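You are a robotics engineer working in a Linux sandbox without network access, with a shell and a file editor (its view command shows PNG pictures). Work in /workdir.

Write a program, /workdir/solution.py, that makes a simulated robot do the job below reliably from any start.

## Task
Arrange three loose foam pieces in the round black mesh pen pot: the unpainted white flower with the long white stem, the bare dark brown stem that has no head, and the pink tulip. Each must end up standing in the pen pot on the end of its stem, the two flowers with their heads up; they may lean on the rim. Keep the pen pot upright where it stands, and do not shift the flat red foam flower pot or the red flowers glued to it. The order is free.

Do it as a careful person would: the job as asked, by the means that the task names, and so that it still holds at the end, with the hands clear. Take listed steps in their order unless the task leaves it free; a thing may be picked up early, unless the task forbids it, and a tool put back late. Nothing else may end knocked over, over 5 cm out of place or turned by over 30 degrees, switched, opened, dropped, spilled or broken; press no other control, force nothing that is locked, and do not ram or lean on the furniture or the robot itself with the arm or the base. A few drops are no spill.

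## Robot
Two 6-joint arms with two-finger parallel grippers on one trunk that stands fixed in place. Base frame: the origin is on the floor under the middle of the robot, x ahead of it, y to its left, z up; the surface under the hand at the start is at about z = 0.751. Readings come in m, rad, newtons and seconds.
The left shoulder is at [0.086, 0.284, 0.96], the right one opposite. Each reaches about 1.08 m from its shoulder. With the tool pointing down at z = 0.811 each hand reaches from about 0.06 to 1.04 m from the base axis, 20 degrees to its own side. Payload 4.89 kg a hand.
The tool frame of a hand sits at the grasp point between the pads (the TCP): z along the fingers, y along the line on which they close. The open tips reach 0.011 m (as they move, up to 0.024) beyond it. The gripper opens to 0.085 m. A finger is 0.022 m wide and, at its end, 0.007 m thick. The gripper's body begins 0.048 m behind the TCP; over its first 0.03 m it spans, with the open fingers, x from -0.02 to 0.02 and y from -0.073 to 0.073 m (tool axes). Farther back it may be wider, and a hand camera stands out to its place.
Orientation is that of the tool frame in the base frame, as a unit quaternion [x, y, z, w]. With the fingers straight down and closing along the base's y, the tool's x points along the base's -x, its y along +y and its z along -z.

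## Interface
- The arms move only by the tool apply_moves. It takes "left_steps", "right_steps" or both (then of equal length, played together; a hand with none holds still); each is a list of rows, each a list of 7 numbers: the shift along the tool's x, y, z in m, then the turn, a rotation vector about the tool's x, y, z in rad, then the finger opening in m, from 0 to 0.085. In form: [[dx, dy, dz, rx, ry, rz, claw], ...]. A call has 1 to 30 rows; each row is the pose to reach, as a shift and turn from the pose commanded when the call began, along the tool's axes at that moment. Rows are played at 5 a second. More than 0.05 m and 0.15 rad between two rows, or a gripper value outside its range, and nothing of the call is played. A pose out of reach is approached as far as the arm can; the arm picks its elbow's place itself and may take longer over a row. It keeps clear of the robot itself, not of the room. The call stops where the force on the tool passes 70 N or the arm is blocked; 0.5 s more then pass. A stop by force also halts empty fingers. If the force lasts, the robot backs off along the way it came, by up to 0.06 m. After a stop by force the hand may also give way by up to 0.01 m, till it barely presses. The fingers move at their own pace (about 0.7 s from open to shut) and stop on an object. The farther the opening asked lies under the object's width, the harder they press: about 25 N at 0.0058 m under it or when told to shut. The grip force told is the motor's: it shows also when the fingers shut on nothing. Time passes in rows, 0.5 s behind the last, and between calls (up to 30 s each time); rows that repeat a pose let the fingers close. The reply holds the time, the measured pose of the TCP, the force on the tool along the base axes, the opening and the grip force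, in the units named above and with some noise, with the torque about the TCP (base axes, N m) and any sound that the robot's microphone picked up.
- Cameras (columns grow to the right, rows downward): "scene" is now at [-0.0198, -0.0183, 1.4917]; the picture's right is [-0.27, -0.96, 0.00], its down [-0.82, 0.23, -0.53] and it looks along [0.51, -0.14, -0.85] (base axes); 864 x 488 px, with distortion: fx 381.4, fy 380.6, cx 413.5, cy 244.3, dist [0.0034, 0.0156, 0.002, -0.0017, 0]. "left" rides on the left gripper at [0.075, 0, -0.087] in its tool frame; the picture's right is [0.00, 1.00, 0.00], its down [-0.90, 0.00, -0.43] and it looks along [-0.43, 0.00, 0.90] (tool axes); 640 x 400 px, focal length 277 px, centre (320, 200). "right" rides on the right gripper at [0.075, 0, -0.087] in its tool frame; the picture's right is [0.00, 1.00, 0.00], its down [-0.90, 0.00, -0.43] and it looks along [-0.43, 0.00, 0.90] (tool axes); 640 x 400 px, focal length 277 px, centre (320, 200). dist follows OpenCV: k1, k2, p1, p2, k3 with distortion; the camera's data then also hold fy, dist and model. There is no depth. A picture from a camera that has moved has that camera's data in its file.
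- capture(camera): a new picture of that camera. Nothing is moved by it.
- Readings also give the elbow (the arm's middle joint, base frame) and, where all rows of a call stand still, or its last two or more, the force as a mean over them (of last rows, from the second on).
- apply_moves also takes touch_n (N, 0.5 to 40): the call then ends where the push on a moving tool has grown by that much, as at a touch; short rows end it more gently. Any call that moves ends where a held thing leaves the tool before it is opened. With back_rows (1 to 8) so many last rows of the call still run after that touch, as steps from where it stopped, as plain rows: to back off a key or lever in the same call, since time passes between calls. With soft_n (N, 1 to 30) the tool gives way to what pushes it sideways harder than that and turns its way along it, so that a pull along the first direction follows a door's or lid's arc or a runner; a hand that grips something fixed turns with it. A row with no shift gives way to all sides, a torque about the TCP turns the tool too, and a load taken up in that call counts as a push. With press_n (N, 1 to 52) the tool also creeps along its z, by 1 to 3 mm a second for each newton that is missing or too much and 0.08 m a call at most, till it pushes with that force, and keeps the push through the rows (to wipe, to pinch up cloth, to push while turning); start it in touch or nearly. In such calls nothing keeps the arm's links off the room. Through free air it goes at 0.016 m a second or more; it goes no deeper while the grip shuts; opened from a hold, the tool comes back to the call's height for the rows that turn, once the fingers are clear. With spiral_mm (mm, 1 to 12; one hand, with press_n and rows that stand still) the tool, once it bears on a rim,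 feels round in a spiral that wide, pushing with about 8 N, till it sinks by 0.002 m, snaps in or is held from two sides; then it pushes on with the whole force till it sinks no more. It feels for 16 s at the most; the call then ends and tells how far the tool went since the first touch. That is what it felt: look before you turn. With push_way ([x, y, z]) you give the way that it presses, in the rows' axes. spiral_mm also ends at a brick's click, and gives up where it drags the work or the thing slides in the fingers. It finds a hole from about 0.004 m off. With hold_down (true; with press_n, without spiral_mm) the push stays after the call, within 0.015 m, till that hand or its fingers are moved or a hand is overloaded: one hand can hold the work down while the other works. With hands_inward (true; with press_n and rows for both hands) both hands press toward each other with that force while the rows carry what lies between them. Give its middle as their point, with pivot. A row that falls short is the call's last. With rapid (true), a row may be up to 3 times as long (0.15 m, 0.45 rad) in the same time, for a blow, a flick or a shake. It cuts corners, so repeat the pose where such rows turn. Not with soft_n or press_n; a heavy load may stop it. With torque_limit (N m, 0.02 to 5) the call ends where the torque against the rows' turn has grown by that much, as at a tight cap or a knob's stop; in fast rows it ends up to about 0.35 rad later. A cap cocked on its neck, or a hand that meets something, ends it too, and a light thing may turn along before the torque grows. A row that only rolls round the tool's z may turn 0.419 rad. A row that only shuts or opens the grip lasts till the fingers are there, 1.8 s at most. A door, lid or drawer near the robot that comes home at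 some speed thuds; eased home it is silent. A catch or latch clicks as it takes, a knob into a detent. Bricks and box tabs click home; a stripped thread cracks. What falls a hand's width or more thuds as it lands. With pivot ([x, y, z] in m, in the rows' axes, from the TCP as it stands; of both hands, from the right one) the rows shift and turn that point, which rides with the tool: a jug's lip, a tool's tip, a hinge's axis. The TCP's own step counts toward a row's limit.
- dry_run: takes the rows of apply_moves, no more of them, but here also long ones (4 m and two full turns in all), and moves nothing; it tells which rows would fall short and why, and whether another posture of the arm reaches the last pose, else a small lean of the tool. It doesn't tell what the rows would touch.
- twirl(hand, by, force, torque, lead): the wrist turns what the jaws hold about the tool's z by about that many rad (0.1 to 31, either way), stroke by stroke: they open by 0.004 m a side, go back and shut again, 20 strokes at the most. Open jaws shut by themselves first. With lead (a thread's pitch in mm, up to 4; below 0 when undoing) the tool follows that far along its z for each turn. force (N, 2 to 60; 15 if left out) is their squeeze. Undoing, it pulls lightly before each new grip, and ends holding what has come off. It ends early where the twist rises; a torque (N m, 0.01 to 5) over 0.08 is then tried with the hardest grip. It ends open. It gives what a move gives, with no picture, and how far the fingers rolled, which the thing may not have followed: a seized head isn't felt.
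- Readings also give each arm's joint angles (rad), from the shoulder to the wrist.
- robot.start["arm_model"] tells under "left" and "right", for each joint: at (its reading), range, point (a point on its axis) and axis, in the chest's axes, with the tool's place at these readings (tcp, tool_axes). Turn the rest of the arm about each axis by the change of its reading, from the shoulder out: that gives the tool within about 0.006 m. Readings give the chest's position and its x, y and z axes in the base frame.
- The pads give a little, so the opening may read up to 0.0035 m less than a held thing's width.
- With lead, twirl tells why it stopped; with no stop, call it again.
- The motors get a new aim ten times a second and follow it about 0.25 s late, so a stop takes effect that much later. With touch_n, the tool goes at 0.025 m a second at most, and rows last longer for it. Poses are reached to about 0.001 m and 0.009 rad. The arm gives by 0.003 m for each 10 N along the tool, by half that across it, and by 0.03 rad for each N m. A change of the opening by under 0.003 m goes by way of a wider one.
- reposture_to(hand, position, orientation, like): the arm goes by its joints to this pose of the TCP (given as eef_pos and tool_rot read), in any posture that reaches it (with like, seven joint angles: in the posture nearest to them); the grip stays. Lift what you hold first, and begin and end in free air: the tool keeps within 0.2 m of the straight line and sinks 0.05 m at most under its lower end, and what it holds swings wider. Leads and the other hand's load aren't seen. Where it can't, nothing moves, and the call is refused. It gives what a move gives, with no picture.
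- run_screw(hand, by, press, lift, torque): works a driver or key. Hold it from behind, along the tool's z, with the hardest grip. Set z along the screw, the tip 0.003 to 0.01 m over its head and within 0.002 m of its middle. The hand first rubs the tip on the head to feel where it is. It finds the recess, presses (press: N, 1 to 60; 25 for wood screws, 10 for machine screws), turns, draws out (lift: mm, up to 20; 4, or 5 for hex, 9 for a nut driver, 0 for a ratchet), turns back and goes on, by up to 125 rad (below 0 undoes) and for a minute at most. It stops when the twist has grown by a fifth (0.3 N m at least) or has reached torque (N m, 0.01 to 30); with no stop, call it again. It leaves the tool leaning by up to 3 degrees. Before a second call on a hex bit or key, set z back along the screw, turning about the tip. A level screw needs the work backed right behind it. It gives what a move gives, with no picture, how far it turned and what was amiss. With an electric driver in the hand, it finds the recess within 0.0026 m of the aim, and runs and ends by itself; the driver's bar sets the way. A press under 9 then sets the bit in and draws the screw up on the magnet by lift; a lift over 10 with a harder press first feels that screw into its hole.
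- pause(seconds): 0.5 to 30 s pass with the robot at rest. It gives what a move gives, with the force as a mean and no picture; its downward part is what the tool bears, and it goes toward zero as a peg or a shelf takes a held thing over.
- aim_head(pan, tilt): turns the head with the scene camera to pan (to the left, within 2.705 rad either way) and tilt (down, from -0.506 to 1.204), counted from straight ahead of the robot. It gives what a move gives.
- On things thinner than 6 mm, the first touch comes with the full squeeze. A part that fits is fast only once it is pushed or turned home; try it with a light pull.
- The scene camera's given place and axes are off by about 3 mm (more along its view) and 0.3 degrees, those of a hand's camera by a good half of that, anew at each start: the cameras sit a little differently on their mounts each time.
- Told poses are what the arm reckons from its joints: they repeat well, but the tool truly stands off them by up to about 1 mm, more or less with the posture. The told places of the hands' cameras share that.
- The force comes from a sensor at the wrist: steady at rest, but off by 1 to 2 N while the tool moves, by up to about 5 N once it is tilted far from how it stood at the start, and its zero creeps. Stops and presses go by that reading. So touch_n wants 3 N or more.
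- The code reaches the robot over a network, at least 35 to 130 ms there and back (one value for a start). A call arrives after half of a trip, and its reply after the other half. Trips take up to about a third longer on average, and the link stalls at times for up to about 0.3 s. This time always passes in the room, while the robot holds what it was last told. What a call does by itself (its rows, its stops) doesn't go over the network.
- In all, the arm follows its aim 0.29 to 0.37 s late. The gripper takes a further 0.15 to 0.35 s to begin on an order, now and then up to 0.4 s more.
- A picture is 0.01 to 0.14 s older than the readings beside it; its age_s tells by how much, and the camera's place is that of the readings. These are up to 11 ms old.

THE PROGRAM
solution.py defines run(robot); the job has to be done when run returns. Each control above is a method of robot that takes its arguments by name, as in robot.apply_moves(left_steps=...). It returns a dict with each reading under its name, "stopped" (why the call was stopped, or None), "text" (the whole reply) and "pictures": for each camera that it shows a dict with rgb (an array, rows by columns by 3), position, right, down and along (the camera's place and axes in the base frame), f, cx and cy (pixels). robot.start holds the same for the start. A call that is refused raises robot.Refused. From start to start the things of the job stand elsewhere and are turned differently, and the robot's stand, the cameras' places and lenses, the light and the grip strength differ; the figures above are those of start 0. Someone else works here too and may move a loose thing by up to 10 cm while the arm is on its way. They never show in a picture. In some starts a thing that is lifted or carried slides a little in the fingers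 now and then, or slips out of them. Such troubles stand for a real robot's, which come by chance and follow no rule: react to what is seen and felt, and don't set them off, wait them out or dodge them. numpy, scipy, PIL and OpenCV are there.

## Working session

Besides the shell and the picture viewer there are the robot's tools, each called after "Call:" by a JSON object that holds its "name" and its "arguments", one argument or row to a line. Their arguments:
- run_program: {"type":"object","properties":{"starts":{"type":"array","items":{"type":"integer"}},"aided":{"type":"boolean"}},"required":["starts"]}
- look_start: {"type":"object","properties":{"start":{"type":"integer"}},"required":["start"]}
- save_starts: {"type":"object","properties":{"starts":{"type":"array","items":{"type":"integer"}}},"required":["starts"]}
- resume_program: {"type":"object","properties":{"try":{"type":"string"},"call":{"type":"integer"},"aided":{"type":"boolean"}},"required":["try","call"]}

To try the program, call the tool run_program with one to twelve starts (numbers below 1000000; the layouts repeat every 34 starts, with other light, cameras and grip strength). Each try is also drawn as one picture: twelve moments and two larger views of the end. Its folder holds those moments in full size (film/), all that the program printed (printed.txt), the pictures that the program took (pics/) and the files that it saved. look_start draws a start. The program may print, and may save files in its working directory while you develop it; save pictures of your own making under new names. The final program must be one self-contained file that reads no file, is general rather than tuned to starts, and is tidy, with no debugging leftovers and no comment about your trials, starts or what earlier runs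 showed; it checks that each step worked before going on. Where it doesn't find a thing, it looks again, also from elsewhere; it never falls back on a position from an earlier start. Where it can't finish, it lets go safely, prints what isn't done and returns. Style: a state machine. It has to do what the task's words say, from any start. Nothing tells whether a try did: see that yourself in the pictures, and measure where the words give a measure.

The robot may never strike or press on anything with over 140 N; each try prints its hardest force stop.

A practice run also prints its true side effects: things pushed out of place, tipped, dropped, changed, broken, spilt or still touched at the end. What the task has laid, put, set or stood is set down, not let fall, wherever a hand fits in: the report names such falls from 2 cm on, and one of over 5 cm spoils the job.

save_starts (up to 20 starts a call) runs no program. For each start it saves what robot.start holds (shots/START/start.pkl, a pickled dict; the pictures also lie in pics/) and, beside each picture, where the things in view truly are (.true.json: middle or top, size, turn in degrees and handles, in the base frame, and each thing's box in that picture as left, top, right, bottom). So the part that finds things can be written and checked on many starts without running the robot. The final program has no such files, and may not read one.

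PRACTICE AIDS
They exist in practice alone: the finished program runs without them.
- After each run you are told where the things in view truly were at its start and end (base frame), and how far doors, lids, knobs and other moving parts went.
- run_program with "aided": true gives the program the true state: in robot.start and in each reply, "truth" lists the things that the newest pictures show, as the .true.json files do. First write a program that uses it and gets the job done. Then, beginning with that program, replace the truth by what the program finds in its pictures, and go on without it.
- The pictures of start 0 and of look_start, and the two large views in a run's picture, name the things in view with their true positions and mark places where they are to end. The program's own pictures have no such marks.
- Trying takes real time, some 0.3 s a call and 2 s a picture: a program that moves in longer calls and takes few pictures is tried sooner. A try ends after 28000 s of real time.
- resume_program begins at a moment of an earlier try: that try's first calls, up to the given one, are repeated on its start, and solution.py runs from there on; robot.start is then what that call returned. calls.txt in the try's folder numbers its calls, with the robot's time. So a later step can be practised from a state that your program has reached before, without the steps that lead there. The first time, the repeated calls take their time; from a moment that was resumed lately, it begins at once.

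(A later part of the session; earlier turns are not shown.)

```bash
cd /workdir; cat dev/p3_arms.py dev/p4_plan.py
```

```text
# -------------------------------------------------------------------------- arms

HAND_CAMERA = pose_of(rotation(-0.444 * Y) @ rotation(np.pi / 2 * Z), (0.075, 0, -0.087))
JOINT_LIMITS = np.array([(-1.9, 1.7), (-0.75, 1.5), (0.35, 2.72), (-1.0, 4.6), (0.35, 2.79),
                         (-2.96, 2.96)])
REST = np.array([-0.12, -0.4, 1.65, 1.25, np.pi / 2, 0])    # raised, so that the head sees the table
MAST = Balls(np.linspace((-0.08, 0, 0.8), (-0.06, 0, 1.5), 8), np.full(8, 0.1))


class Setback(Exception):
    """A step did not work; the message says how."""


def fingertip(opening):
    """How far the fingers reach beyond the TCP."""
    return np.sqrt(0.057 ** 2 - (opening / 2 - 0.005) ** 2) - 0.033


def hand_balls(opening):
    """The gripper and its camera in the tool frame."""
    half, tip = opening / 2, fingertip(opening)
    finger = [(x, half + 0.0035, tip - back, 0.006)
              for x, back in product((-0.006, 0.006), (0.005, 0.017, 0.029))]
    finger += [(0, half + 0.013, tip - 0.045, 0.015), (0, half / 2 + 0.03, -0.042, 0.02),
               (0, 0.047, -0.07, 0.023)]
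    balls = np.array([(x, side * y, z, radius) for x, y, z, radius in finger for side in (1, -1)]
                     + [(0, 0, -0.09, 0.04), (0, 0, -0.13, 0.045), (0, 0, -0.175, 0.045),
                        (0.08, 0, -0.098, 0.032), (0.055, 0, -0.13, 0.025)])
    return Balls(balls[:, :3], balls[:, 3])


class Arm:
    """One arm: its kinematics, its latest readings and its motions."""

    SHOULDER, FOREARM, WRIST = slice(0, 10), slice(10, 18), slice(18, 21)
    RADII = np.array([0.08] * 3 + [0.088] + [0.062] * 5 + [0.088]
                     + [0.07] + [0.05] * 6 + [0.056] + [0.05, 0.064, 0.064])

    def __init__(self, robot, side):
        self.robot, self.side = robot, side
        self.mirror = np.array([1, 1 if side == "right" else -1, 1])
        model = robot.start["arm_model"][side]
        points, hinge = np.array(model["point"]), np.array(model["axis"][1])
        in_plane = points - np.outer(points @ hinge, hinge)
        self.base = (points[0] + robot.start["chest position"]) * self.mirror
        self.upper, self.fore = norm(in_plane[3] - in_plane[0]), norm(in_plane[4] - in_plane[3])
        self.offset = abs((points[5] - points[0]) @ hinge)
        self.knuckle, self.hand = np.abs(model["axis"][5:] @ (model["tcp"] - points[5]))
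        self.rest = self.chain(REST)[0]
        self.claw = WIDE_OPEN
        self.load = None
        self._note(robot.start)

    def _note(self, reply):
        self.tool = pose_of(Rotation.from_quat(reply[f"{self.side}_tool_rot"]).as_matrix(),
                            reply[f"{self.side}_eef_pos"])
        self.opening = reply[f"{self.side}_opening"]
        self.squeeze = reply[f"{self.side}_finger_force"]

    def joints(self, tools):
        """Joint angles, elbow up, for each tool pose; a pose out of reach breaks a limit."""
        x, z, place = (tools[..., :3, column] * self.mirror for column in (0, 2, 3))
        wrist = place - self.hand * z - self.base
        swing = np.arctan2(wrist[..., 1], wrist[..., 0]) - np.arcsin(
            np.minimum(self.offset / norm(wrist[..., :2], axis=-1), 1))
        ahead, inward = heading(swing), heading(swing + np.pi / 2)
        link = unit(np.cross(z, inward))
        end = wrist - self.knuckle * link
        out, up = dot(end, ahead), end[..., 2]
        elbow = np.arccos(np.clip((out ** 2 + up ** 2 - self.upper ** 2 - self.fore ** 2)
                                  / (2 * self.upper * self.fore), -1, 1))
        lift = np.arctan2(out, up) - np.arctan2(self.fore * np.sin(elbow),
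                                                self.upper + self.fore * np.cos(elbow))
        pitch = (lift + elbow + np.arctan2(link[..., 2], dot(link, ahead)) + 1.3) % (2 * np.pi) - 1.3
        yaw = np.arccos(np.clip(dot(z, inward), -1, 1))
        roll = np.arctan2(-dot(x, np.cross(z, link)), -dot(x, link))
        return np.stack([swing, lift, elbow, pitch, yaw, roll], -1)

    def chain(self, joints):
        """The tool pose and the arm's links for each set of joint angles."""
        swing, lift, elbow, pitch, yaw, roll = np.moveaxis(joints[..., None], -2, 0)
        ahead, inward = heading(swing[..., 0]), heading(swing[..., 0] + np.pi / 2)
        upper, fore, link = (ahead * np.sin(angle) + Z * np.cos(angle)
                             for angle in (lift, lift + elbow, lift + elbow - pitch + np.pi / 2))
        z = np.cross(inward, link) * np.sin(yaw) + inward * np.cos(yaw)
        x = -link * np.cos(roll) - np.cross(z, link) * np.sin(roll)
        base, aside = self.base + 0 * ahead, self.offset * inward
        bend = base + self.upper * upper
        end = bend + self.fore * fore
        wrist = end + aside + self.knuckle * link
        centres = np.stack([*np.linspace(base - 0.12 * Z, base, 3),
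                            *np.linspace(base + aside, bend + aside, 7), *np.linspace(bend, end, 8),
                            end + aside / 2, end + aside, wrist], -2)
        x, z, place = (v * self.mirror for v in (x, z, wrist + self.hand * z))
        return (pose_of(np.stack([x, np.cross(z, x), z], -1), place),
                Balls(centres * self.mirror, self.RADII))

    def body(self, tool=None):
        tool = self.tool if tool is None else tool
        return Balls.union([self.chain(self.joints(tool))[1], hand_balls(self.opening).at(tool)])

    def _play(self, rows, **guard):
        reply = self.robot.apply_moves(**{f"{self.side}_steps": np.asarray(rows).tolist()}, **guard)
        self._note(reply)
        return reply["stopped"]

    def follow(self, path, tolerance=0.008, **guard):
        """Move through a finely spaced path, and check that its end was reached."""
        while len(path):
            steps = inv(self.tool) @ path[:29]
            turns = turn_of(steps)
            count = max(np.cumprod(norm(turns, axis=1) < 2.3).sum(), 1)
            rows = np.c_[steps[:, :3, 3], turns, [self.claw] * len(steps)][:count]
            stopped = self._play([*rows, rows[-1]], **guard)
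            if self.load is not None and not self.holds():
                raise Setback("it slipped out of the fingers")
            miss = inv(self.tool) @ path[count - 1]
            if norm(miss[:3, 3]) > tolerance or norm(turn_of(miss)) > 0.06:
                raise Setback(f"the {self.side} arm stopped short ({stopped or 'held up'})")
            path = path[count:]

    def set_fingers(self, opening):
        self.claw = float(opening)
        self._play([[0, 0, 0, 0, 0, 0, self.claw]] * 3)

    def open_toward(self, goal, opening):
        """Open the fingers little by little on the short way to the goal."""
        step, self.claw, self.load = inv(self.tool) @ goal, float(opening), None
        self._play(np.linspace([0] * 6 + [self.opening], [*step[:3, 3], *turn_of(step), opening], 7)[[1, 1, 1, 2, 3, 4, 5, 6, 6]])

    def holds(self):
        return self.squeeze > 2 and self.opening > 0.006


# ---------------------------------------------------------------------- planning

FREE_AIR = CLUTTER_TOP + 0.015      # hands and loads travel above this height
PICK_PLAY = 0.014                   # how much wider than the stem the fingers come down
RELEASE_OPENING = 0.044
GRIP_STYLES = [(0.6, False), (0.45, False), (0.75, False), (0.3, False),    # (tilt, camera
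               (0.4, True), (0.25, True), (0.1, False), (0.1, True)]        # toward the top)
UPRIGHT_STYLES = [(0.0, False), (0.0, True)]

Pick = namedtuple("Pick", "arm grip station symmetry")
Stand = namedtuple("Stand", "score way hover deep halfway leaning settled")
Plan = namedtuple("Plan", "score pick stand")
NO_PLAN = Plan(-0.05, None, None)


class Status(Enum):
    LOOSE = auto()
    UNCHECKED = auto()
    STANDING = auto()


@dataclass(eq=False)
class Piece:
    shape: Shape
    pose: np.ndarray = None
    status: Status = Status.LOOSE
    handled: bool = False
    setbacks: int = 0
    false_leads: list = field(default_factory=list)

    def balls(self):
        return self.shape.balls.at(self.pose)

    def leeway(self):
        """The slide and turn by which a measured pose may be off; the table keeps it level."""
        askew = abs(self.pose[2, 2]) < 0.99999
        return (0.002, 0.0015, 0.0015 * askew), (0.05 * askew, 0.01 * askew, 0.01)


def grip_on(shape, station, face, tilt, turned):
    """The tool pose in the shape's frame that pinches the stem with the fingertips.

    The fingers slant toward the foot, so they point downward once the piece is upright.
    """
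    along, normal = shape.tangent(station), face * Z
    z = -normal * np.cos(tilt) - along * np.sin(tilt)
    x = normal * np.sin(tilt) - along * np.cos(tilt)
    corner = shape.middle(station) - (shape.thickness / 2 - 0.0015) * normal
    place = corner - fingertip(shape.width(station)) * z + FINGER_HALF_WIDTH * x
    return pose_of(np.c_[x, np.cross(z, x), z], place) @ FLIPS[int(turned)]


def pick_tools(piece, grip):
    """Tool poses for a pick: in free air, just short of the piece, on it, and lifted."""
    on = piece.pose @ grip
    normal = -np.sign(grip[2, 2]) * piece.pose[:3, 2]
    near = shift(0.03 * normal) @ on
    high = shift(0.03 * normal + max(FREE_AIR + 0.015 - near[2, 3], 0) * Z) @ near
    lifted = shift(max(FREE_AIR + 0.01 - piece.balls().lowest(), 0.02) * Z) @ on
    return np.array([high, near, on, lifted])


def backed_off(tools):
    return shift(0.01 * Z) @ tools @ shift(-0.07 * Z)


def stands_in(pot, shape, others, toward=0.0, within=np.pi, count=1000):
    """Random ways to lower a shape upright into the pot and lean it on the rim.

    Each follows a chord of the pot: the foot goes to one end, the stem leans on the other.
    """
    radius = shape.width(shape.stations[10]) / 2
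    reach = POT_INSIDE - radius - 0.003
    way, twist = toward + RANDOM.uniform(-within, within, count), RANDOM.normal(0, 0.4, count)
    lane = RANDOM.uniform(-0.92, 0.92, count) * reach
    half = np.sqrt(reach ** 2 - lane ** 2)
    entry = half * RANDOM.uniform(-0.6, 0.2, count)
    lean = np.arctan2(2 * half, POT_RIM - POT_FLOOR)

    def poses(along, height, tilt):
        foot = np.stack([along, lane, np.full(count, height - TABLE)], -1)
        turn = rotation(np.outer(tilt, Y)) @ rotation(np.outer(twist, Z))
        return pose_of(rotation(np.outer(way, Z)), pot) @ pose_of(turn, foot) @ shape.stance()

    descent = [poses(entry, height, 0 * lean)
               for height in np.linspace(POT_RIM + 0.035, POT_FLOOR + 0.018, 4)]
    halfway = poses((entry - half) / 2, POT_FLOOR + 0.012, lean / 2)
    leaning = poses(-half, POT_FLOOR + 0.006, lean)
    settled = poses(-half, POT_FLOOR + 0.006, lean + 0.07)
    gap = POT_INSIDE - radius - np.hypot(entry, lane)
    for step in (leaning, halfway, *descent):
        free = gap > -0.003
        gap[free] = np.minimum(gap[free], shape.balls.at(step[free]).gap(others))
    score = 1.5 * np.minimum(gap, 0.005) + 0.02 * lean - 0.002 * np.abs(twist)
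    chosen = [index for index in np.argsort(-score)[:count // 5] if gap[index] > -0.003]
    columns = score, way, descent[0], descent[-1], halfway, leaning, settled
    return Stand(*(column[chosen] for column in columns))


class World:
    """What is known of the table and the arms, and the motions that it leaves room for."""

    def __init__(self, robot):
        self.arms = [Arm(robot, side) for side in SIDES]
        self.pieces = [Piece(shape) for shape in (TULIP, WHITE_FLOWER, BROWN_STEM)]
        self.pot = None

    def other(self, arm):
        return self.arms[arm is self.arms[0]]

    def nearer_arm(self, place):
        return self.arms[int(place[1] < 0)]

    def move_pot(self, place):
        """Note the pot's place; what stands in it goes along with a real move."""
        for piece in self.pieces:
            if piece.status is not Status.LOOSE and norm(place - self.pot) > 0.003:
                piece.pose = shift(place - self.pot) @ piece.pose
        self.pot = place

    def stands(self, piece):
        if piece.pose is None:
            return False
        foot = lower_end(piece.shape, piece.pose)[0]
        return (norm((foot - self.pot)[:2]) < POT_OUTSIDE and foot[2] < POT_FLOOR + 0.02
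                and unit(piece.pose[:3, 3] - foot)[2] > 0.65)

    def waiting(self):
        """The pieces still to stand: the short one first, then one that a flower would overhang."""
        loose = [piece for piece in self.pieces if piece.status is Status.LOOSE]
        return sorted(loose, key=lambda piece: (
            len(piece.shape.head) > 0,
            0.2 if piece.pose is None else min(norm(piece.pose[:3, 3] - self.pot), 0.2)))

    def rivals(self, piece):
        """What could be mistaken for this piece: the more distinctive ones, and those in the pot."""
        ahead = self.pieces[:self.pieces.index(piece)]
        return Balls.union([MAST] + [other.balls() for other in self.pieces if other.pose is not None
                                     and (other in ahead or other.status is not Status.LOOSE)])

    @contextmanager
    def supposing(self):
        """Inside this block the arms count as parked; poses given to pieces are undone after it."""
        poses, tools = [piece.pose for piece in self.pieces], [arm.tool for arm in self.arms]
        for arm in self.arms:
            arm.tool = arm.rest
        try:
            yield
        finally:
            for piece, pose in zip(self.pieces, poses):
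                piece.pose = pose
            for arm, tool in zip(self.arms, tools):
                arm.tool = tool

    def things(self, but=None):
        known = [piece.balls() for piece in self.pieces if piece.pose is not None and piece is not but]
        return Balls.union(known + [MAST])

    def room(self, arm, tools, opening, floor, margin, load=None, but=None, reserved=()):
        """For each tool pose, the least clearance beyond the margins; below zero is too tight."""
        joints = arm.joints(tools)
        room = 0.1 * np.minimum(joints - JOINT_LIMITS[:, 0], JOINT_LIMITS[:, 1] - joints).min(-1)
        near = room > -0.02
        links, hand = arm.chain(joints[near])[1], hand_balls(opening)
        hand = (hand if load is None else Balls.union([hand, load])).at(tools[near])
        shoulder, forearm, wrist = (links.part(part) for part in (Arm.SHOULDER, Arm.FOREARM, Arm.WRIST))
        outer, other, things = Balls.union([forearm, wrist]), self.other(arm), self.things(but)
        robot = [MAST, other.body(), *reserved] + ([other.load.at(other.tool)] if other.load else [])
        gaps = [room[near], hand.lowest() - floor, outer.lowest() - FREE_AIR,
                Balls.union([links, hand]).gap(Balls.union(robot)) - 0.03,
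                hand.gap(Balls.union([shoulder, forearm])) - 0.01, wrist.gap(shoulder) - 0.015,
                hand.gap(things) - margin, outer.gap(things) - 0.025]
        if self.pot is not None:
            gaps.append(hand.gap_to_pot(self.pot) - margin)
        room[near] = np.min(gaps, 0)
        return room

    def room_to_travel(self, arm, tools, reserved=()):
        return self.room(arm, tools, arm.opening, FREE_AIR, 0.02, arm.load, reserved=reserved)

    def route(self, arm, goal):
        """A clear path to the goal: straight if that will do, else ever more arched."""
        ends = np.array([arm.tool, goal])
        (first, last), (here, there) = arm.joints(ends), ends[:, :3, 3]
        tight = np.minimum(self.room_to_travel(arm, ends), 0) - 0.002
        share = (1 - np.cos(np.linspace(0, np.pi, 60)))[:, None] / 2
        arch = np.abs(np.sin(np.pi * share))
        for attempt in range(400):
            wild = min(attempt / 100, 1)
            pace = share ** np.exp(RANDOM.normal(0, 0.5 * wild, 6))
            tools = arm.chain(first + pace * (last - first) + arch * RANDOM.normal(0, 0.4 * wild, 6))[0]
            swung = RANDOM.uniform(0, wild ** 2)
            detour = wild * (RANDOM.normal(0, 0.08, 3) + RANDOM.uniform(0, 0.25) * Z)
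            tools[:, :3, 3] = (swung * tools[:, :3, 3] + (1 - swung) * (here + share * (there - here))
                               + arch ** 0.7 * detour)
            steps = inv(tools[:-1]) @ tools[1:]
            rows = np.maximum(norm(steps[:, :3, 3], axis=1) / 0.04, norm(turn_of(steps), axis=1) / 0.11)
            gone = np.r_[0, np.cumsum(rows)]
            needed = np.minimum(tight[0] + 0.004 * gone, tight[1] + 0.004 * (gone[-1] - gone))
            smooth = np.abs(np.diff(arm.joints(tools), axis=0)).max() < 0.5
            if smooth and (self.room_to_travel(arm, tools) >= np.minimum(needed, 0)).all():
                marks = np.linspace(0, gone[-1], int(gone[-1]) + 2)[1:]
                index, rest = np.divmod(np.interp(marks, gone, np.arange(60)) - 1e-9, 1)
                index, rest = index.astype(int), rest[:, None]
                return tools[index] @ pose_of(rotation(rest * turn_of(steps[index])),
                                              rest * steps[index, :3, 3])
        raise Setback(f"the {arm.side} arm has no clear way")

    def viewpoints(self, arm, points, axis, elevations, reserved=()):
        """Two tool poses whose camera shows the points from different sides of the axis."""
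        count, target = 2500, (points.min(0) + points.max(0)) / 2
        around, roll = RANDOM.uniform(-np.pi, np.pi, (2, count))
        elevation, distance = RANDOM.uniform(*elevations, count), 0.24 + RANDOM.exponential(0.08, count)
        gaze = (rotation(np.outer(around, Z)) @ rotation(np.outer(elevation + np.pi / 2, Y))
                @ rotation(np.outer(roll, Z)))
        cameras = pose_of(gaze @ rotation(-0.2 * X), target - distance[:, None] * gaze[:, :, 2])
        cameras = cameras[self.room_to_travel(arm, cameras @ inv(HAND_CAMERA), reserved) > 0.008][:500]
        if len(cameras) < 2:
            raise Setback(f"the {arm.side} hand has no room to look")
        tools, eyes = cameras @ inv(HAND_CAMERA), cameras[:, :3, 3]
        sights = carry(inv(cameras), points)
        shown = (np.abs(sights[..., :2]) < sights[..., 2:] * (1.05, 0.65)).all(-1) & (sights[..., 2] > 0.16)
        shown &= ~blocked(sights, hand_balls(arm.opening).at(inv(HAND_CAMERA)))
        shown &= ~blocked(sights, Balls.union([self.other(arm).body(), self.things()]).at(inv(cameras)))
        merit = 1.5 * shown.mean(1) - 0.8 * norm(eyes - target, axis=1)
        sides, joints = unit(np.cross(eyes - target, axis)), arm.joints(tools)
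        pairs = merit[:, None] + merit + np.minimum(np.abs(np.cross(sides, axis) @ sides.T), 0.85)
        pairs -= 0.06 * (np.abs(joints - arm.joints(arm.tool)).max(1)[:, None]
                         + np.abs(joints[:, None] - joints).max(2))
        return tools[list(np.unravel_index(np.argmax(pairs), pairs.shape))]

    def best_stand(self, piece, pick, stands):
        """The one of the stands that suits this arm and grip best, or None."""
        arm = pick.arm
        poses = np.array(stands[2:]) @ pick.symmetry
        tools = np.concatenate([poses @ pick.grip, backed_off(poses[-1:] @ pick.grip)])
        joints = arm.joints(tools)
        room = self.room(arm, tools, RELEASE_OPENING, POT_RIM - 0.008, 0.004, but=piece).min(0)
        usable = (room > 0) & (np.ptp(joints, axis=0).max(1) < 1.5)
        if not usable.any():
            return None
        from_own_side = tools[0, :, 1, 2] * arm.mirror[1]
        score = stands.score + 0.3 * np.minimum(room, 0.015) + 0.005 * from_own_side
        best = np.argmax(np.where(usable, score, -np.inf))
        return Stand(score[best], stands.way[best], *poses[:, best])

    def plan_stand(self, piece, pick, toward):
        """Where in the pot the piece goes as it sits in the fingers, leaning about that way."""
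        for within, count in ((0.2, 1000), (np.pi, 3000)):
            stands = stands_in(self.pot, piece.shape, self.things(but=piece), toward, within, count)
            stand = self.best_stand(piece, pick, stands)
            if stand:
                return stand
        return None

    def picks(self, piece, stations, styles):
        """The ways to take the piece up that there is room for, as (merit, pick), best first."""
        shape, found = piece.shape, []
        ways = [(0.001 * (rank + 2 * place), symmetry @ grip_on(shape, station, face, *style),
                 station * symmetry[0, 0], symmetry)
                for symmetry, face, (place, station), (rank, style)
                in product(shape.symmetries, (1, -1), enumerate(stations), enumerate(styles))]
        tools = np.stack([pick_tools(piece, grip) for _, grip, _, _ in ways], 1)
        opening = shape.width(stations[0]) + PICK_PLAY
        for arm in self.arms:
            room = self.room(arm, tools, opening, TABLE - 0.02, 0.008, but=piece).min(0)
            usable = (room > 0) & (np.ptp(arm.joints(tools), axis=0).max(1) < 1.5)
            stretch = norm(backed_off(tools[2])[:, :3, 3] - arm.base * arm.mirror, axis=1)
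            merit = 0.3 * np.minimum(room, 0.015) - 0.01 * stretch
            merit += RANDOM.normal(0, 0.0007 * piece.setbacks, len(ways))
            found += [(merit[index] - ways[index][0], Pick(arm, *ways[index][1:]))
                      for index in np.flatnonzero(usable)]
        return sorted(found, key=lambda entry: -entry[0])

    def best_plan(self, piece, picks, **sampling):
        stands = stands_in(self.pot, piece.shape, self.things(but=piece), **sampling)
        best = NO_PLAN
        for number, (merit, pick) in enumerate(picks):
            if best.pick and number >= 10:
                break
            stand = self.best_stand(piece, pick, stands)
            if stand and merit + stand.score > best.score:
                best = Plan(merit + stand.score, pick, stand)
        return best

    def plan(self, piece):
        """How to take and stand the piece so that the pieces after it find room too."""
        later = [other for other in self.waiting() if other is not piece and other.pose is not None]
        picks = self.picks(piece, piece.shape.grips, GRIP_STYLES)
        plans = [self.best_plan(piece, picks, toward=way, within=np.pi / 12, count=250)
                 for way in np.linspace(0, 2 * np.pi, 12, endpoint=False)]

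        def outlook(plan):
            total = plan.score
            with self.supposing():
                piece.pose = plan.stand.leaning
                for other in later:
                    plan = self.best_plan(other, self.picks(other, other.shape.grips, GRIP_STYLES))
                    total += plan.score
                    other.pose = plan.stand.leaning if plan.pick else other.pose
            return total

        return max((plan for plan in plans if plan.pick), key=outlook, default=NO_PLAN)

    def plan_shift(self, piece, view):
        """A pick for a piece that lies awkwardly, and a handier pose on the bare table for it."""
        shape, count = piece.shape, 600
        face = FLIPS[0 if piece.pose[2, 2] > 0 else 2]
        moves = np.c_[RANDOM.uniform((0, -0.2), (0.15, 0.2), (count, 2)), np.zeros(count)]
        places = np.r_[piece.pose[:2, 3], TABLE + shape.thickness / 2] + sorted(moves, key=norm)
        poses = pose_of(rotation(np.outer(RANDOM.uniform(-np.pi, np.pi, count), Z)), places) @ face
        laid = shape.balls.at(poses)
        vacated = norm(laid.centres[:, :, None] - piece.balls().centres, axis=-1).min(-1) < 0.02
        bare = (vacated | (view.cue_at(laid.centres, WOOD) > 0.3)).all(1)
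        poses = poses[bare & (laid.gap_to_pot(self.pot) > 0.05)
                      & (laid.gap(self.things(but=piece)) > 0.03)]
        picks = self.picks(piece, sorted(shape.stations[3:-1:2], key=abs), UPRIGHT_STYLES)
        for pose in poses[:60]:
            with self.supposing():
                piece.pose = pose
                movers = [pick for _, pick in picks if self.room(
                    pick.arm, pick_tools(piece, pick.grip), RELEASE_OPENING, TABLE - 0.02, 0.008,
                    but=piece).min() > 0.003]
                onward = self.picks(piece, shape.grips[:1], GRIP_STYLES[:1]) if movers else []
                if onward and self.best_plan(piece, onward).pick:
                    return movers[0], pose
        raise Setback("it lies where neither hand can take it")
```

```bash
cd /workdir; cat dev/p5_job.py dev/tracing.txt; sed -n 50,66p dev/p2_vision.py
```

```text
# ----------------------------------------------------------------- state machine

WORK_AREA = (np.array([0.5, 0, TABLE]), 0.68)    # centre and radius of what the hands reach
SQUEEZE = (17, 20, 24)                           # N: least, wanted, most that foam bears
GRIP_STIFFNESS = 4800                            # N for each m under the width
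TOUCH = 5                                        # N
SETBACKS_A_PIECE, SETBACKS_IN_ALL = 10, 28


class State(Enum):
    PREPARE = auto()
    FIND_POT = auto()
    SURVEY = auto()
    SEARCH = auto()
    INSPECT = auto()
    APPROACH = auto()
    GRIP = auto()
    CARRY = auto()
    AIM = auto()
    LOWER = auto()
    RELEASE = auto()
    LAY_DOWN = auto()
    VERIFY = auto()
    RECOVER = auto()
    FINISH = auto()
    DONE = auto()


class Job:
    """Each state is the method of its name; it returns the next state or raises Setback."""

    def __init__(self, robot):
        self.robot, self.world = robot, World(robot)
        self.mount_errors = {"scene": np.zeros(3)}
        self.setbacks = 0
        self.piece = self.pick = self.stand = self.bed = self.overview = None
        self.views = []

    def run(self):
        state = State.PREPARE
        while state is not State.DONE:
            try:
                state = getattr(self, state.name.lower())()
            except (Setback, self.robot.Refused) as trouble:
                print(f"{state.name}{f' ({self.piece.shape.name})' if self.piece else ''}: {trouble}")
                self.setbacks += 1
                if self.piece:
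                    self.piece.setbacks += 1
                state = State.RECOVER if self.setbacks < SETBACKS_IN_ALL else State.FINISH

    # States

    def prepare(self):
        for arm in self.world.arms:
            self.mount_errors[arm.side] = find_mount_error(self.robot.start["pictures"][arm.side], arm.tool)
        self.robot.aim_head(pan=0.0, tilt=1.0)
        return State.FIND_POT

    def find_pot(self):
        """Sight the pot from afar, then measure its place from close by."""
        self.park(*self.world.arms)
        for view, centre, radius in self.outlooks():
            for guess in sight_pot(view, centre, radius)[:2]:
                views = self.look_twice(self.world.nearer_arm(guess), pot_points(guess), Z, (0.85, 1.2))
                place = find_pot_near(views, guess)
                if place is not None:
                    self.world.move_pot(place)
                    return State.SURVEY
                self.park(*self.world.arms)
        raise Setback("the pen pot is not to be seen")

    def survey(self):
        """See where things lie now, and choose the next piece."""
        world = self.world
        self.park(*world.arms)
        if any(piece.status is Status.UNCHECKED for piece in world.pieces):
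            return State.VERIFY
        hopeful = [piece for piece in world.pieces
                   if piece.status is Status.LOOSE and piece.setbacks < SETBACKS_A_PIECE]
        if not hopeful:
            return State.FINISH
        self.overview = self.look("scene")
        for piece in hopeful:
            areas = [WORK_AREA] if piece.pose is None else [(piece.pose[:3, 3], 0.13), WORK_AREA]
            for area in areas:
                seen = find_lying([self.overview], piece.shape, *area, piece.handled,
                                  world.rivals(piece), piece.false_leads)
                if seen.rating > CONFIRMED:
                    break
            piece.pose = seen.pose if seen.rating > (CONFIRMED if piece.false_leads else GLIMPSED) else None
        self.piece = next(piece for piece in world.waiting() if piece in hopeful)
        place = find_pot_near([self.overview], world.pot)
        if place is not None and norm(place - world.pot) > 0.02:
            self.find_pot()
        return State.SEARCH if self.piece.pose is None else State.INSPECT

    def search(self):
        """Look from elsewhere for a piece that the survey did not show."""
        piece = self.piece
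        for view, *area in self.outlooks():
            seen = find_lying([view], piece.shape, *area, True, self.world.rivals(piece), piece.false_leads)
            if seen.rating > CONFIRMED:
                piece.pose = seen.pose
                self.park(*self.world.arms)
                return State.INSPECT
        if piece.handled:
            self.suspect_in_pot(piece)
        piece.setbacks += 3
        raise Setback("it is not to be seen on the table")

    def inspect(self):
        """Measure the piece's pose with a hand camera."""
        piece = self.piece
        place, axis = piece.pose[:3, 3], piece.pose[:3, 0]
        self.views = self.look_twice(self.world.nearer_arm(place), piece.balls().centres, axis, (0.95, 1.4))
        seen = find_lying(self.views, piece.shape, place, 0.14, piece.handled or piece.pose[2, 2] < 0,
                          self.world.rivals(piece))
        if seen.rating < RECOGNISED:
            piece.false_leads.append(piece.pose)
            piece.pose = None
            raise Setback("a closer look does not show it there")
        piece.pose = seen.pose
        return State.APPROACH

    def approach(self):
        """Plan the grip and bring the fingers over the stem, watching that it stays put."""
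        world, piece = self.world, self.piece
        with world.supposing():
            (_, self.pick, self.stand), self.bed = world.plan(piece), piece.pose
            if self.pick is None:
                self.pick, self.bed = world.plan_shift(piece, self.overview)
        arm = self.pick.arm
        self.park(world.other(arm))
        arm.set_fingers(piece.shape.width(self.pick.station) + PICK_PLAY)
        self.travel(arm, pick_tools(piece, self.pick.grip)[0])
        self.check_unmoved(arm, piece)
        arm.follow(between(arm.tool, pick_tools(piece, self.pick.grip)[1], 0.015))
        self.check_unmoved(arm, piece)
        return State.GRIP

    def grip(self):
        """Close on the stem with just enough force, and lift it."""
        piece, (arm, grip, station, _) = self.piece, self.pick
        _, _, on, lifted = pick_tools(piece, grip)
        arm.follow(between(arm.tool, on, 0.004), tolerance=0.003, touch_n=TOUCH)
        least, wanted, most = SQUEEZE
        width = piece.shape.width(station)
        arm.set_fingers(width - 0.003)
        for _ in range(6):
            if not least <= arm.squeeze <= most and arm.opening > width - 0.004:
                arm.set_fingers(arm.claw - min((wanted - arm.squeeze) / GRIP_STIFFNESS, 0.002))
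        if not arm.holds() or abs(arm.opening - width) > 0.004:
            raise Setback("the fingers did not close on its stem")
        arm.load, piece.pose, piece.handled = piece.shape.balls.at(inv(grip)), None, True
        arm.follow(between(arm.tool, lifted, 0.012))
        return State.CARRY if self.stand else State.LAY_DOWN

    def carry(self):
        """Bring the piece upright over the pot."""
        arm = self.pick.arm
        self.park(self.world.other(arm))
        self.stand = self.world.plan_stand(self.piece, self.pick, self.stand.way)
        if self.stand is None:
            raise Setback("there is no way into the pot with this grip")
        self.travel(arm, self.stand.hover @ self.pick.grip)
        return State.AIM

    def aim(self):
        """With the free hand's camera, measure the pot and how the piece sits in the fingers."""
        world, shape, stand = self.world, self.piece.shape, self.stand
        arm, grip, station, symmetry = self.pick
        ahead = [stand.deep @ grip, stand.settled @ grip, backed_off(stand.settled @ grip)]
        reserved = [arm.body(tool) for tool in ahead] + [shape.balls.at(pose) for pose in (stand.halfway, stand.settled)]
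        points = np.r_[carry(stand.hover @ symmetry, shape.spine[:13:2]), pot_points(world.pot)]
        views = self.look_twice(world.other(arm), points, Z, (0.65, 1.05), reserved)
        self.measure_pot(views)
        views.append(self.look(arm.side))
        pose = fit_held(views, shape, arm.tool @ inv(grip), station)
        if rate_upright(views, shape, pose, lower_end(shape, pose)[1], any_edge=True) < 0.55:
            raise Setback("it does not show clearly in the fingers")
        self.pick = self.pick._replace(grip=inv(pose) @ arm.tool)
        arm.load = shape.balls.at(inv(self.pick.grip))
        stand = world.plan_stand(self.piece, self.pick, stand.way)
        if stand is None:
            raise Setback("there is no way into the pot from here")
        self.stand = stand
        return State.LOWER

    def lower(self):
        """Lower the piece into the pot and lean it over to the rim."""
        arm, grip = self.pick.arm, self.pick.grip
        self.travel(arm, self.stand.hover @ grip)
        self.check_aim()
        arm.follow(between(arm.tool, self.stand.deep @ grip, 0.005), tolerance=0.004, touch_n=TOUCH)
        self.check_aim()
        arm.follow(through([arm.tool, self.stand.halfway @ grip, self.stand.leaning @ grip], 0.005),
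                   touch_n=TOUCH)
        return State.RELEASE

    def release(self):
        """Let the piece sink against the rim, and draw the fingers away without touching it."""
        arm = self.pick.arm
        for piece in self.world.pieces:
            if piece is self.piece or piece.status is Status.STANDING:
                piece.status = Status.UNCHECKED
        self.piece.pose = self.stand.settled
        arm.open_toward(self.stand.settled @ self.pick.grip, RELEASE_OPENING)
        arm.follow(between(arm.tool, backed_off(arm.tool), 0.01))
        return State.VERIFY

    def lay_down(self):
        """Lay the held piece on its bed: where it was taken from, or a handier place."""
        arm, piece = self.pick.arm, self.piece
        _, near, on, lifted = pick_tools(Piece(piece.shape, self.bed), self.pick.grip)
        self.travel(arm, lifted)
        arm.follow(between(arm.tool, near, 0.012))
        arm.follow(between(arm.tool, shift(0.001 * Z) @ on, 0.003), tolerance=0.018, touch_n=TOUCH)
        piece.pose = arm.tool @ inv(self.pick.grip)
        arm.open_toward(arm.tool, arm.opening + PICK_PLAY)
        arm.follow(through([arm.tool, near, lifted], 0.015))
        piece.setbacks += 1
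        return State.SURVEY

    def verify(self):
        """See whether each piece left in the pot stands on its floor with the top up."""
        world, arm = self.world, self.pick.arm
        doubtful = [piece for piece in world.pieces if piece.status is Status.UNCHECKED]
        astray = {}
        for attempt, observer in enumerate((world.other(arm), arm, world.other(arm))):
            if attempt:
                self.park(world.other(observer))
            points = np.concatenate([piece.balls().centres[::2] for piece in doubtful] + [pot_points(world.pot)])
            views = self.look_twice(observer, points, Z, (0.7, 1.15))
            self.measure_pot(views)
            for piece in doubtful:
                seen = find_standing(views, piece.shape, piece.pose, world.pot)
                if seen.rating > CONFIRMED:
                    piece.pose, astray[piece] = seen.pose, views
                    if world.stands(piece):
                        piece.status = Status.STANDING
            doubtful = [piece for piece in doubtful if piece.status is Status.UNCHECKED]
            if not doubtful:
                return State.SURVEY
        for piece in doubtful:
            print(f"VERIFY ({piece.shape.name}): it is not seen standing in the pot")
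            piece.status, piece.pose = Status.LOOSE, piece.pose if piece in astray else None
            piece.setbacks += 1
        for piece in doubtful:
            if piece in astray and piece.setbacks < SETBACKS_A_PIECE:
                self.piece, self.views = piece, astray[piece]
                return State.APPROACH
        return State.SURVEY

    def recover(self):
        """Get both hands into free air and go on from what they hold."""
        world = self.world
        for arm in world.arms:
            if arm.load is not None and not arm.holds():
                arm.load = None
                if norm((arm.tool[:3, 3] - world.pot)[:2]) < 0.1 and arm.tool[2, 3] > POT_RIM:
                    self.suspect_in_pot(self.piece)
            self.withdraw(arm)
        if any(arm.load is not None for arm in world.arms):
            return State.CARRY if self.stand and self.piece.setbacks % 5 else State.LAY_DOWN
        return State.FIND_POT if world.pot is None else State.SURVEY

    def finish(self):
        for arm in self.world.arms:
            for step in (self.withdraw, self.empty, self.park):
                try:
                    step(arm)
                except (Setback, self.robot.Refused) as trouble:
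                    print(f"FINISH: {trouble}")
        undone = [piece.shape.name for piece in self.world.pieces if piece.status is not Status.STANDING]
        print(f"Not done. Not seen standing in the pen pot: {', '.join(undone)}." if undone
              else "All three pieces stand in the pen pot.")
        return State.DONE

    # Looking

    def look(self, camera):
        picture = self.robot.capture(camera=camera)["pictures"][camera]
        return View(picture, self.mount_errors[camera], Balls.union([arm.body() for arm in self.world.arms]))

    def look_twice(self, arm, points, axis, elevations, reserved=()):
        """Views of the points from two sides of the axis."""
        for retries in (2, 1, 0):
            try:
                views = []
                for tool in self.world.viewpoints(arm, points, axis, elevations, reserved):
                    self.travel(arm, tool)
                    views.append(self.look(arm.side))
                return views
            except Setback:
                if not retries:
                    raise

    def outlooks(self):
        """Views of the table with the area that each covers: from the head, then the hands."""
        yield self.look("scene"), *WORK_AREA
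        for across, ahead in ((-0.35, 0.45), (-0.05, 0.65), (0.05, 0.45), (0.4, 0.45)):
            centre = np.array([ahead, across, TABLE])
            arm = self.world.nearer_arm(centre)
            self.park(self.world.other(arm))
            ring = centre + 0.25 * heading(np.arange(12) * np.pi / 6)
            for view in self.look_twice(arm, ring, X, (1.0, 1.45)):
                yield view, centre, 0.35

    def measure_pot(self, views):
        place = find_pot_near(views, self.world.pot)
        if place is None:
            raise Setback("the pen pot does not show clearly")
        self.world.move_pot(place)

    def check_unmoved(self, arm, piece):
        """Confirm from the hand's present place that the piece has stayed, and refine its pose."""
        view, shape = self.look(arm.side), piece.shape
        pose = fit_piece(self.views + [view], shape, piece.pose, *piece.leeway(),
                         shape.middle(self.pick.station))
        stalk, *ends = match_piece(view, shape, pose)
        if not stalk > STALK_SEEN or np.fmax.reduce(ends) < STALK_SEEN / 2:
            raise Setback("it has been moved")
        self.views.append(view)
        piece.pose = pose

    def check_aim(self):
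        """Confirm that the pot has stayed and that the piece has not slid in the fingers."""
        shape, (arm, grip, station, _) = self.piece.shape, self.pick
        views = [self.look(self.world.other(arm).side), self.look(arm.side)]
        place = find_pot_near(views[:1], self.world.pot)
        if place is not None and norm(place - self.world.pot) > 0.006:
            raise Setback("the pen pot has moved")
        believed = arm.tool @ inv(grip)
        pose = fit_held(views, shape, believed, station)
        before, after = (rate_edges(views[:1], shape, tried) for tried in (believed, pose))
        foot = lower_end(shape, believed)[0]
        slide = norm(np.cross(lower_end(shape, pose)[0] - foot, unit(foot - views[0].eye)))
        if after > before + 0.12 and slide > (0.005 if foot[2] > POT_RIM else 0.012):
            raise Setback("it has slid in the fingers")

    def suspect_in_pot(self, piece):
        """Have the pot checked for a piece that has gone missing."""
        leaning = pose_of(rotation(0.5 * Y), (-0.028, 0, POT_FLOOR + 0.004 - TABLE)) @ piece.shape.stance()
        piece.pose = pose_of(rotation(RANDOM.uniform(-np.pi, np.pi) * Z), self.world.pot) @ leaning
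        piece.status = Status.UNCHECKED

    # Moving

    def travel(self, arm, goal):
        arm.follow(self.world.route(arm, goal))

    def park(self, *arms):
        for arm in arms:
            if norm((arm.tool - arm.rest)[:3, 3]) > 0.02:
                self.travel(arm, arm.rest)
            if arm.claw < WIDE_OPEN and arm.load is None:
                arm.set_fingers(WIDE_OPEN)

    def withdraw(self, arm):
        """Rise into free air, if the hand or its load is down among the things."""
        hand = hand_balls(arm.opening)
        lack = FREE_AIR - min(part.at(arm.tool).lowest() for part in (hand, arm.load or hand))
        if arm.load is None and arm.squeeze > 2:
            arm.set_fingers(arm.opening + PICK_PLAY)
        if lack > 0:
            arm.follow(between(arm.tool, shift((lack + 0.01) * Z) @ arm.tool, 0.012))

    def empty(self, arm):
        if arm.load is not None:
            self.lay_down()


def run(robot):
    Job(robot).run()


# ---- development tracing (not part of the final program)
import pickle, time, functools
np.set_printoptions(precision=3, suppress=True, linewidth=220)
import builtins
_TF = open("trace.txt", "w", buffering=1)
def tprint(*a): builtins.print(*a, file=_TF)
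def print(*a): builtins.print(*a); tprint("!!", *a)
LOG = []; TRUE = {}; NPIC = [0]; CLOCK = [0]
NAMES = {"pink tulip": "foam tulip", "white flower": "unpainted foam flower", "brown stem": "foam stem"}
def _err(shape, pose):
    t = TRUE.get(NAMES[shape.name])
    if pose is None: return "None"
    s = f"at {pose[:3,3]} ax {pose[:3,0].round(2)} n {pose[:3,2].round(2)}"
    return s + (f" ERR {((pose[:3,3]-t['centre'])*1000).round(1)}" if t and 'centre' in t else "")
class Spy:
    def __init__(s, r): s.r = r; s.start = r.start; s.Refused = r.Refused; s.n = 0
    def __getattr__(s, k):
        def f(**kw):
            o = getattr(s.r, k)(**kw); s.n += 1; NPIC[0] = s.n
            for t in o.get("truth", []) or []: TRUE[t["name"]] = t
            if k == "apply_moves":
                h = "left" if "left_steps" in kw else "right"; CLOCK[0] = o["clock"]
                tprint(f"      #{s.n} {h[0]} {len(kw[h+'_steps'])} {o[h+'_eef_pos']} o {o[h+'_opening']} {o[h+'_finger_force']} F {o[h+'_contact_force']} q {o[h+'_joint angles']}", o["stopped"] or "", [l for l in o["text"].splitlines() if "sound" in l.lower() or "short" in l.lower()] or "")
            return o
        return f
_vi = View.__init__
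def _view(self, picture, mount_error=(0, 0, 0), body=None):
    _vi(self, picture, mount_error, body)
    self.id = NPIC[0]
    if body is not None:
        p = dict(picture); p["rgb"] = cv2.imencode(".png", np.asarray(p["rgb"], np.uint8))[1]
        LOG.append(("view", self.id, p, np.array(mount_error), tuple(body), {k: TRUE.get(k) for k in [*NAMES.values(), "pen pot"]}))
View.__init__ = _view
def _wrap(name):
    f = globals()[name]
    def g(views, *a, **k):
        t = time.process_time(); r = f(views, *a, **k); t = time.process_time() - t; ids = [v.id for v in views]
        if name == "find_pot_near":
            tr = TRUE.get("pen pot"); tr = tr and tr.get("centre", tr.get("top"))
            tprint("   ", name, ids, r, "" if r is None else np.array([match_pot(v, r) for v in views]), f"ERR {((r[:2]-tr[:2])*1000).round(1)}" if tr and r is not None else "")
            LOG.append((name, ids, None, a, k, r))
        else:
            pose = r.pose if isinstance(r, Sighting) else r
            tprint("   ", name, ids, a[0].name, f"{r.rating:.2f}" if isinstance(r, Sighting) else f"foot moved {((lower_end(a[0], r)[0]-lower_end(a[0], a[1])[0])*1000).round(1)} gain {rate_edges(views[:1], a[0], a[1]):.2f}>{rate_edges(views[:1], a[0], r):.2f}", _err(a[0], pose),
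                  "" if pose is None else np.array([match_piece(v, a[0], pose, name=="fit_held") for v in views]).round(2).tolist(),
                  f"foot {((lower_end(a[0], pose)[0]-a[2])*1000).round()}" if name == "find_standing" and pose is not None else "", f"{t:.1f}s")
            LOG.append((name, ids, a[0].name, [tuple(x) if isinstance(x, Balls) else x for x in a[1:]], k, pose))
        return r
    globals()[name] = g
for _n in ("find_lying", "fit_held", "find_standing", "find_pot_near"): _wrap(_n)
def _state(name):
    f = getattr(Job, name)
    def g(self, *a):
        tprint(f"== {name} t={CLOCK[0]} cpu={time.process_time():.0f}")
        try: return f(self, *a)
        finally:
            if name == "check_unmoved":
                tprint("    ", _err(self.piece.shape, self.piece.pose), np.round(match_piece(self.views[-1], self.piece.shape, self.piece.pose), 2))
                LOG.append((name, [NPIC[0]], self.piece.shape.name, [], {}, self.piece.pose))
            if name in ("approach", "aim") and self.stand and self.pick:
                k = self.pick; tprint(f"    plan {k.arm.side} tilt {np.arccos(abs(k.grip[2,2])):.2f} A{int((k.symmetry@k.grip)[0,0]>0)} st {k.station} score {self.stand.score*1000:.1f} way {np.degrees(self.stand.way):.0f} lean at {self.stand.leaning[:3,3]}")
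            if name == "prepare": tprint(self.mount_errors)
    setattr(Job, name, g)
for _n in [s.name.lower() for s in State][:-1] + ["check_unmoved"]: _state(_n)
def run(robot):
    try: Job(Spy(robot)).run()
    finally: pickle.dump(LOG, open("log.pkl", "wb"))
        ideal = cv2.undistortPoints(((pixels - self.centre) / self.focal).reshape(-1, 1, 2),
                                    np.eye(3), self.lens)[:, 0]
        sights = np.c_[ideal, np.ones(len(ideal))] @ self.axes
        hidden = blocked(sights, body.at(shift(-self.eye))).reshape(pixels.shape[:2]).astype(np.uint8)
        self.cues[:, cv2.resize(hidden, (columns, rows)) > 0] = np.nan

    def pixels(self, points):
        local = ((points - self.eye) @ self.axes.T).astype(np.float32)
        depth = np.maximum(local[..., 2], 1e-4)
        x, y = np.clip(local[..., 0] / depth, -2, 2), np.clip(local[..., 1] / depth, -2, 2)
        if self.lens.any():
            k1, k2, p1, p2, k3 = self.lens.tolist()
            r2 = np.minimum(x * x + y * y, 3)
            radial = 1 + r2 * (k1 + r2 * (k2 + r2 * k3))
            x, y = (x * radial + 2 * p1 * x * y + p2 * (r2 + 2 * x * x),
                    y * radial + p1 * (r2 + 2 * y * y) + 2 * p2 * x * y)
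        (fx, fy), (cx, cy) = self.focal.tolist(), self.centre.tolist()
```

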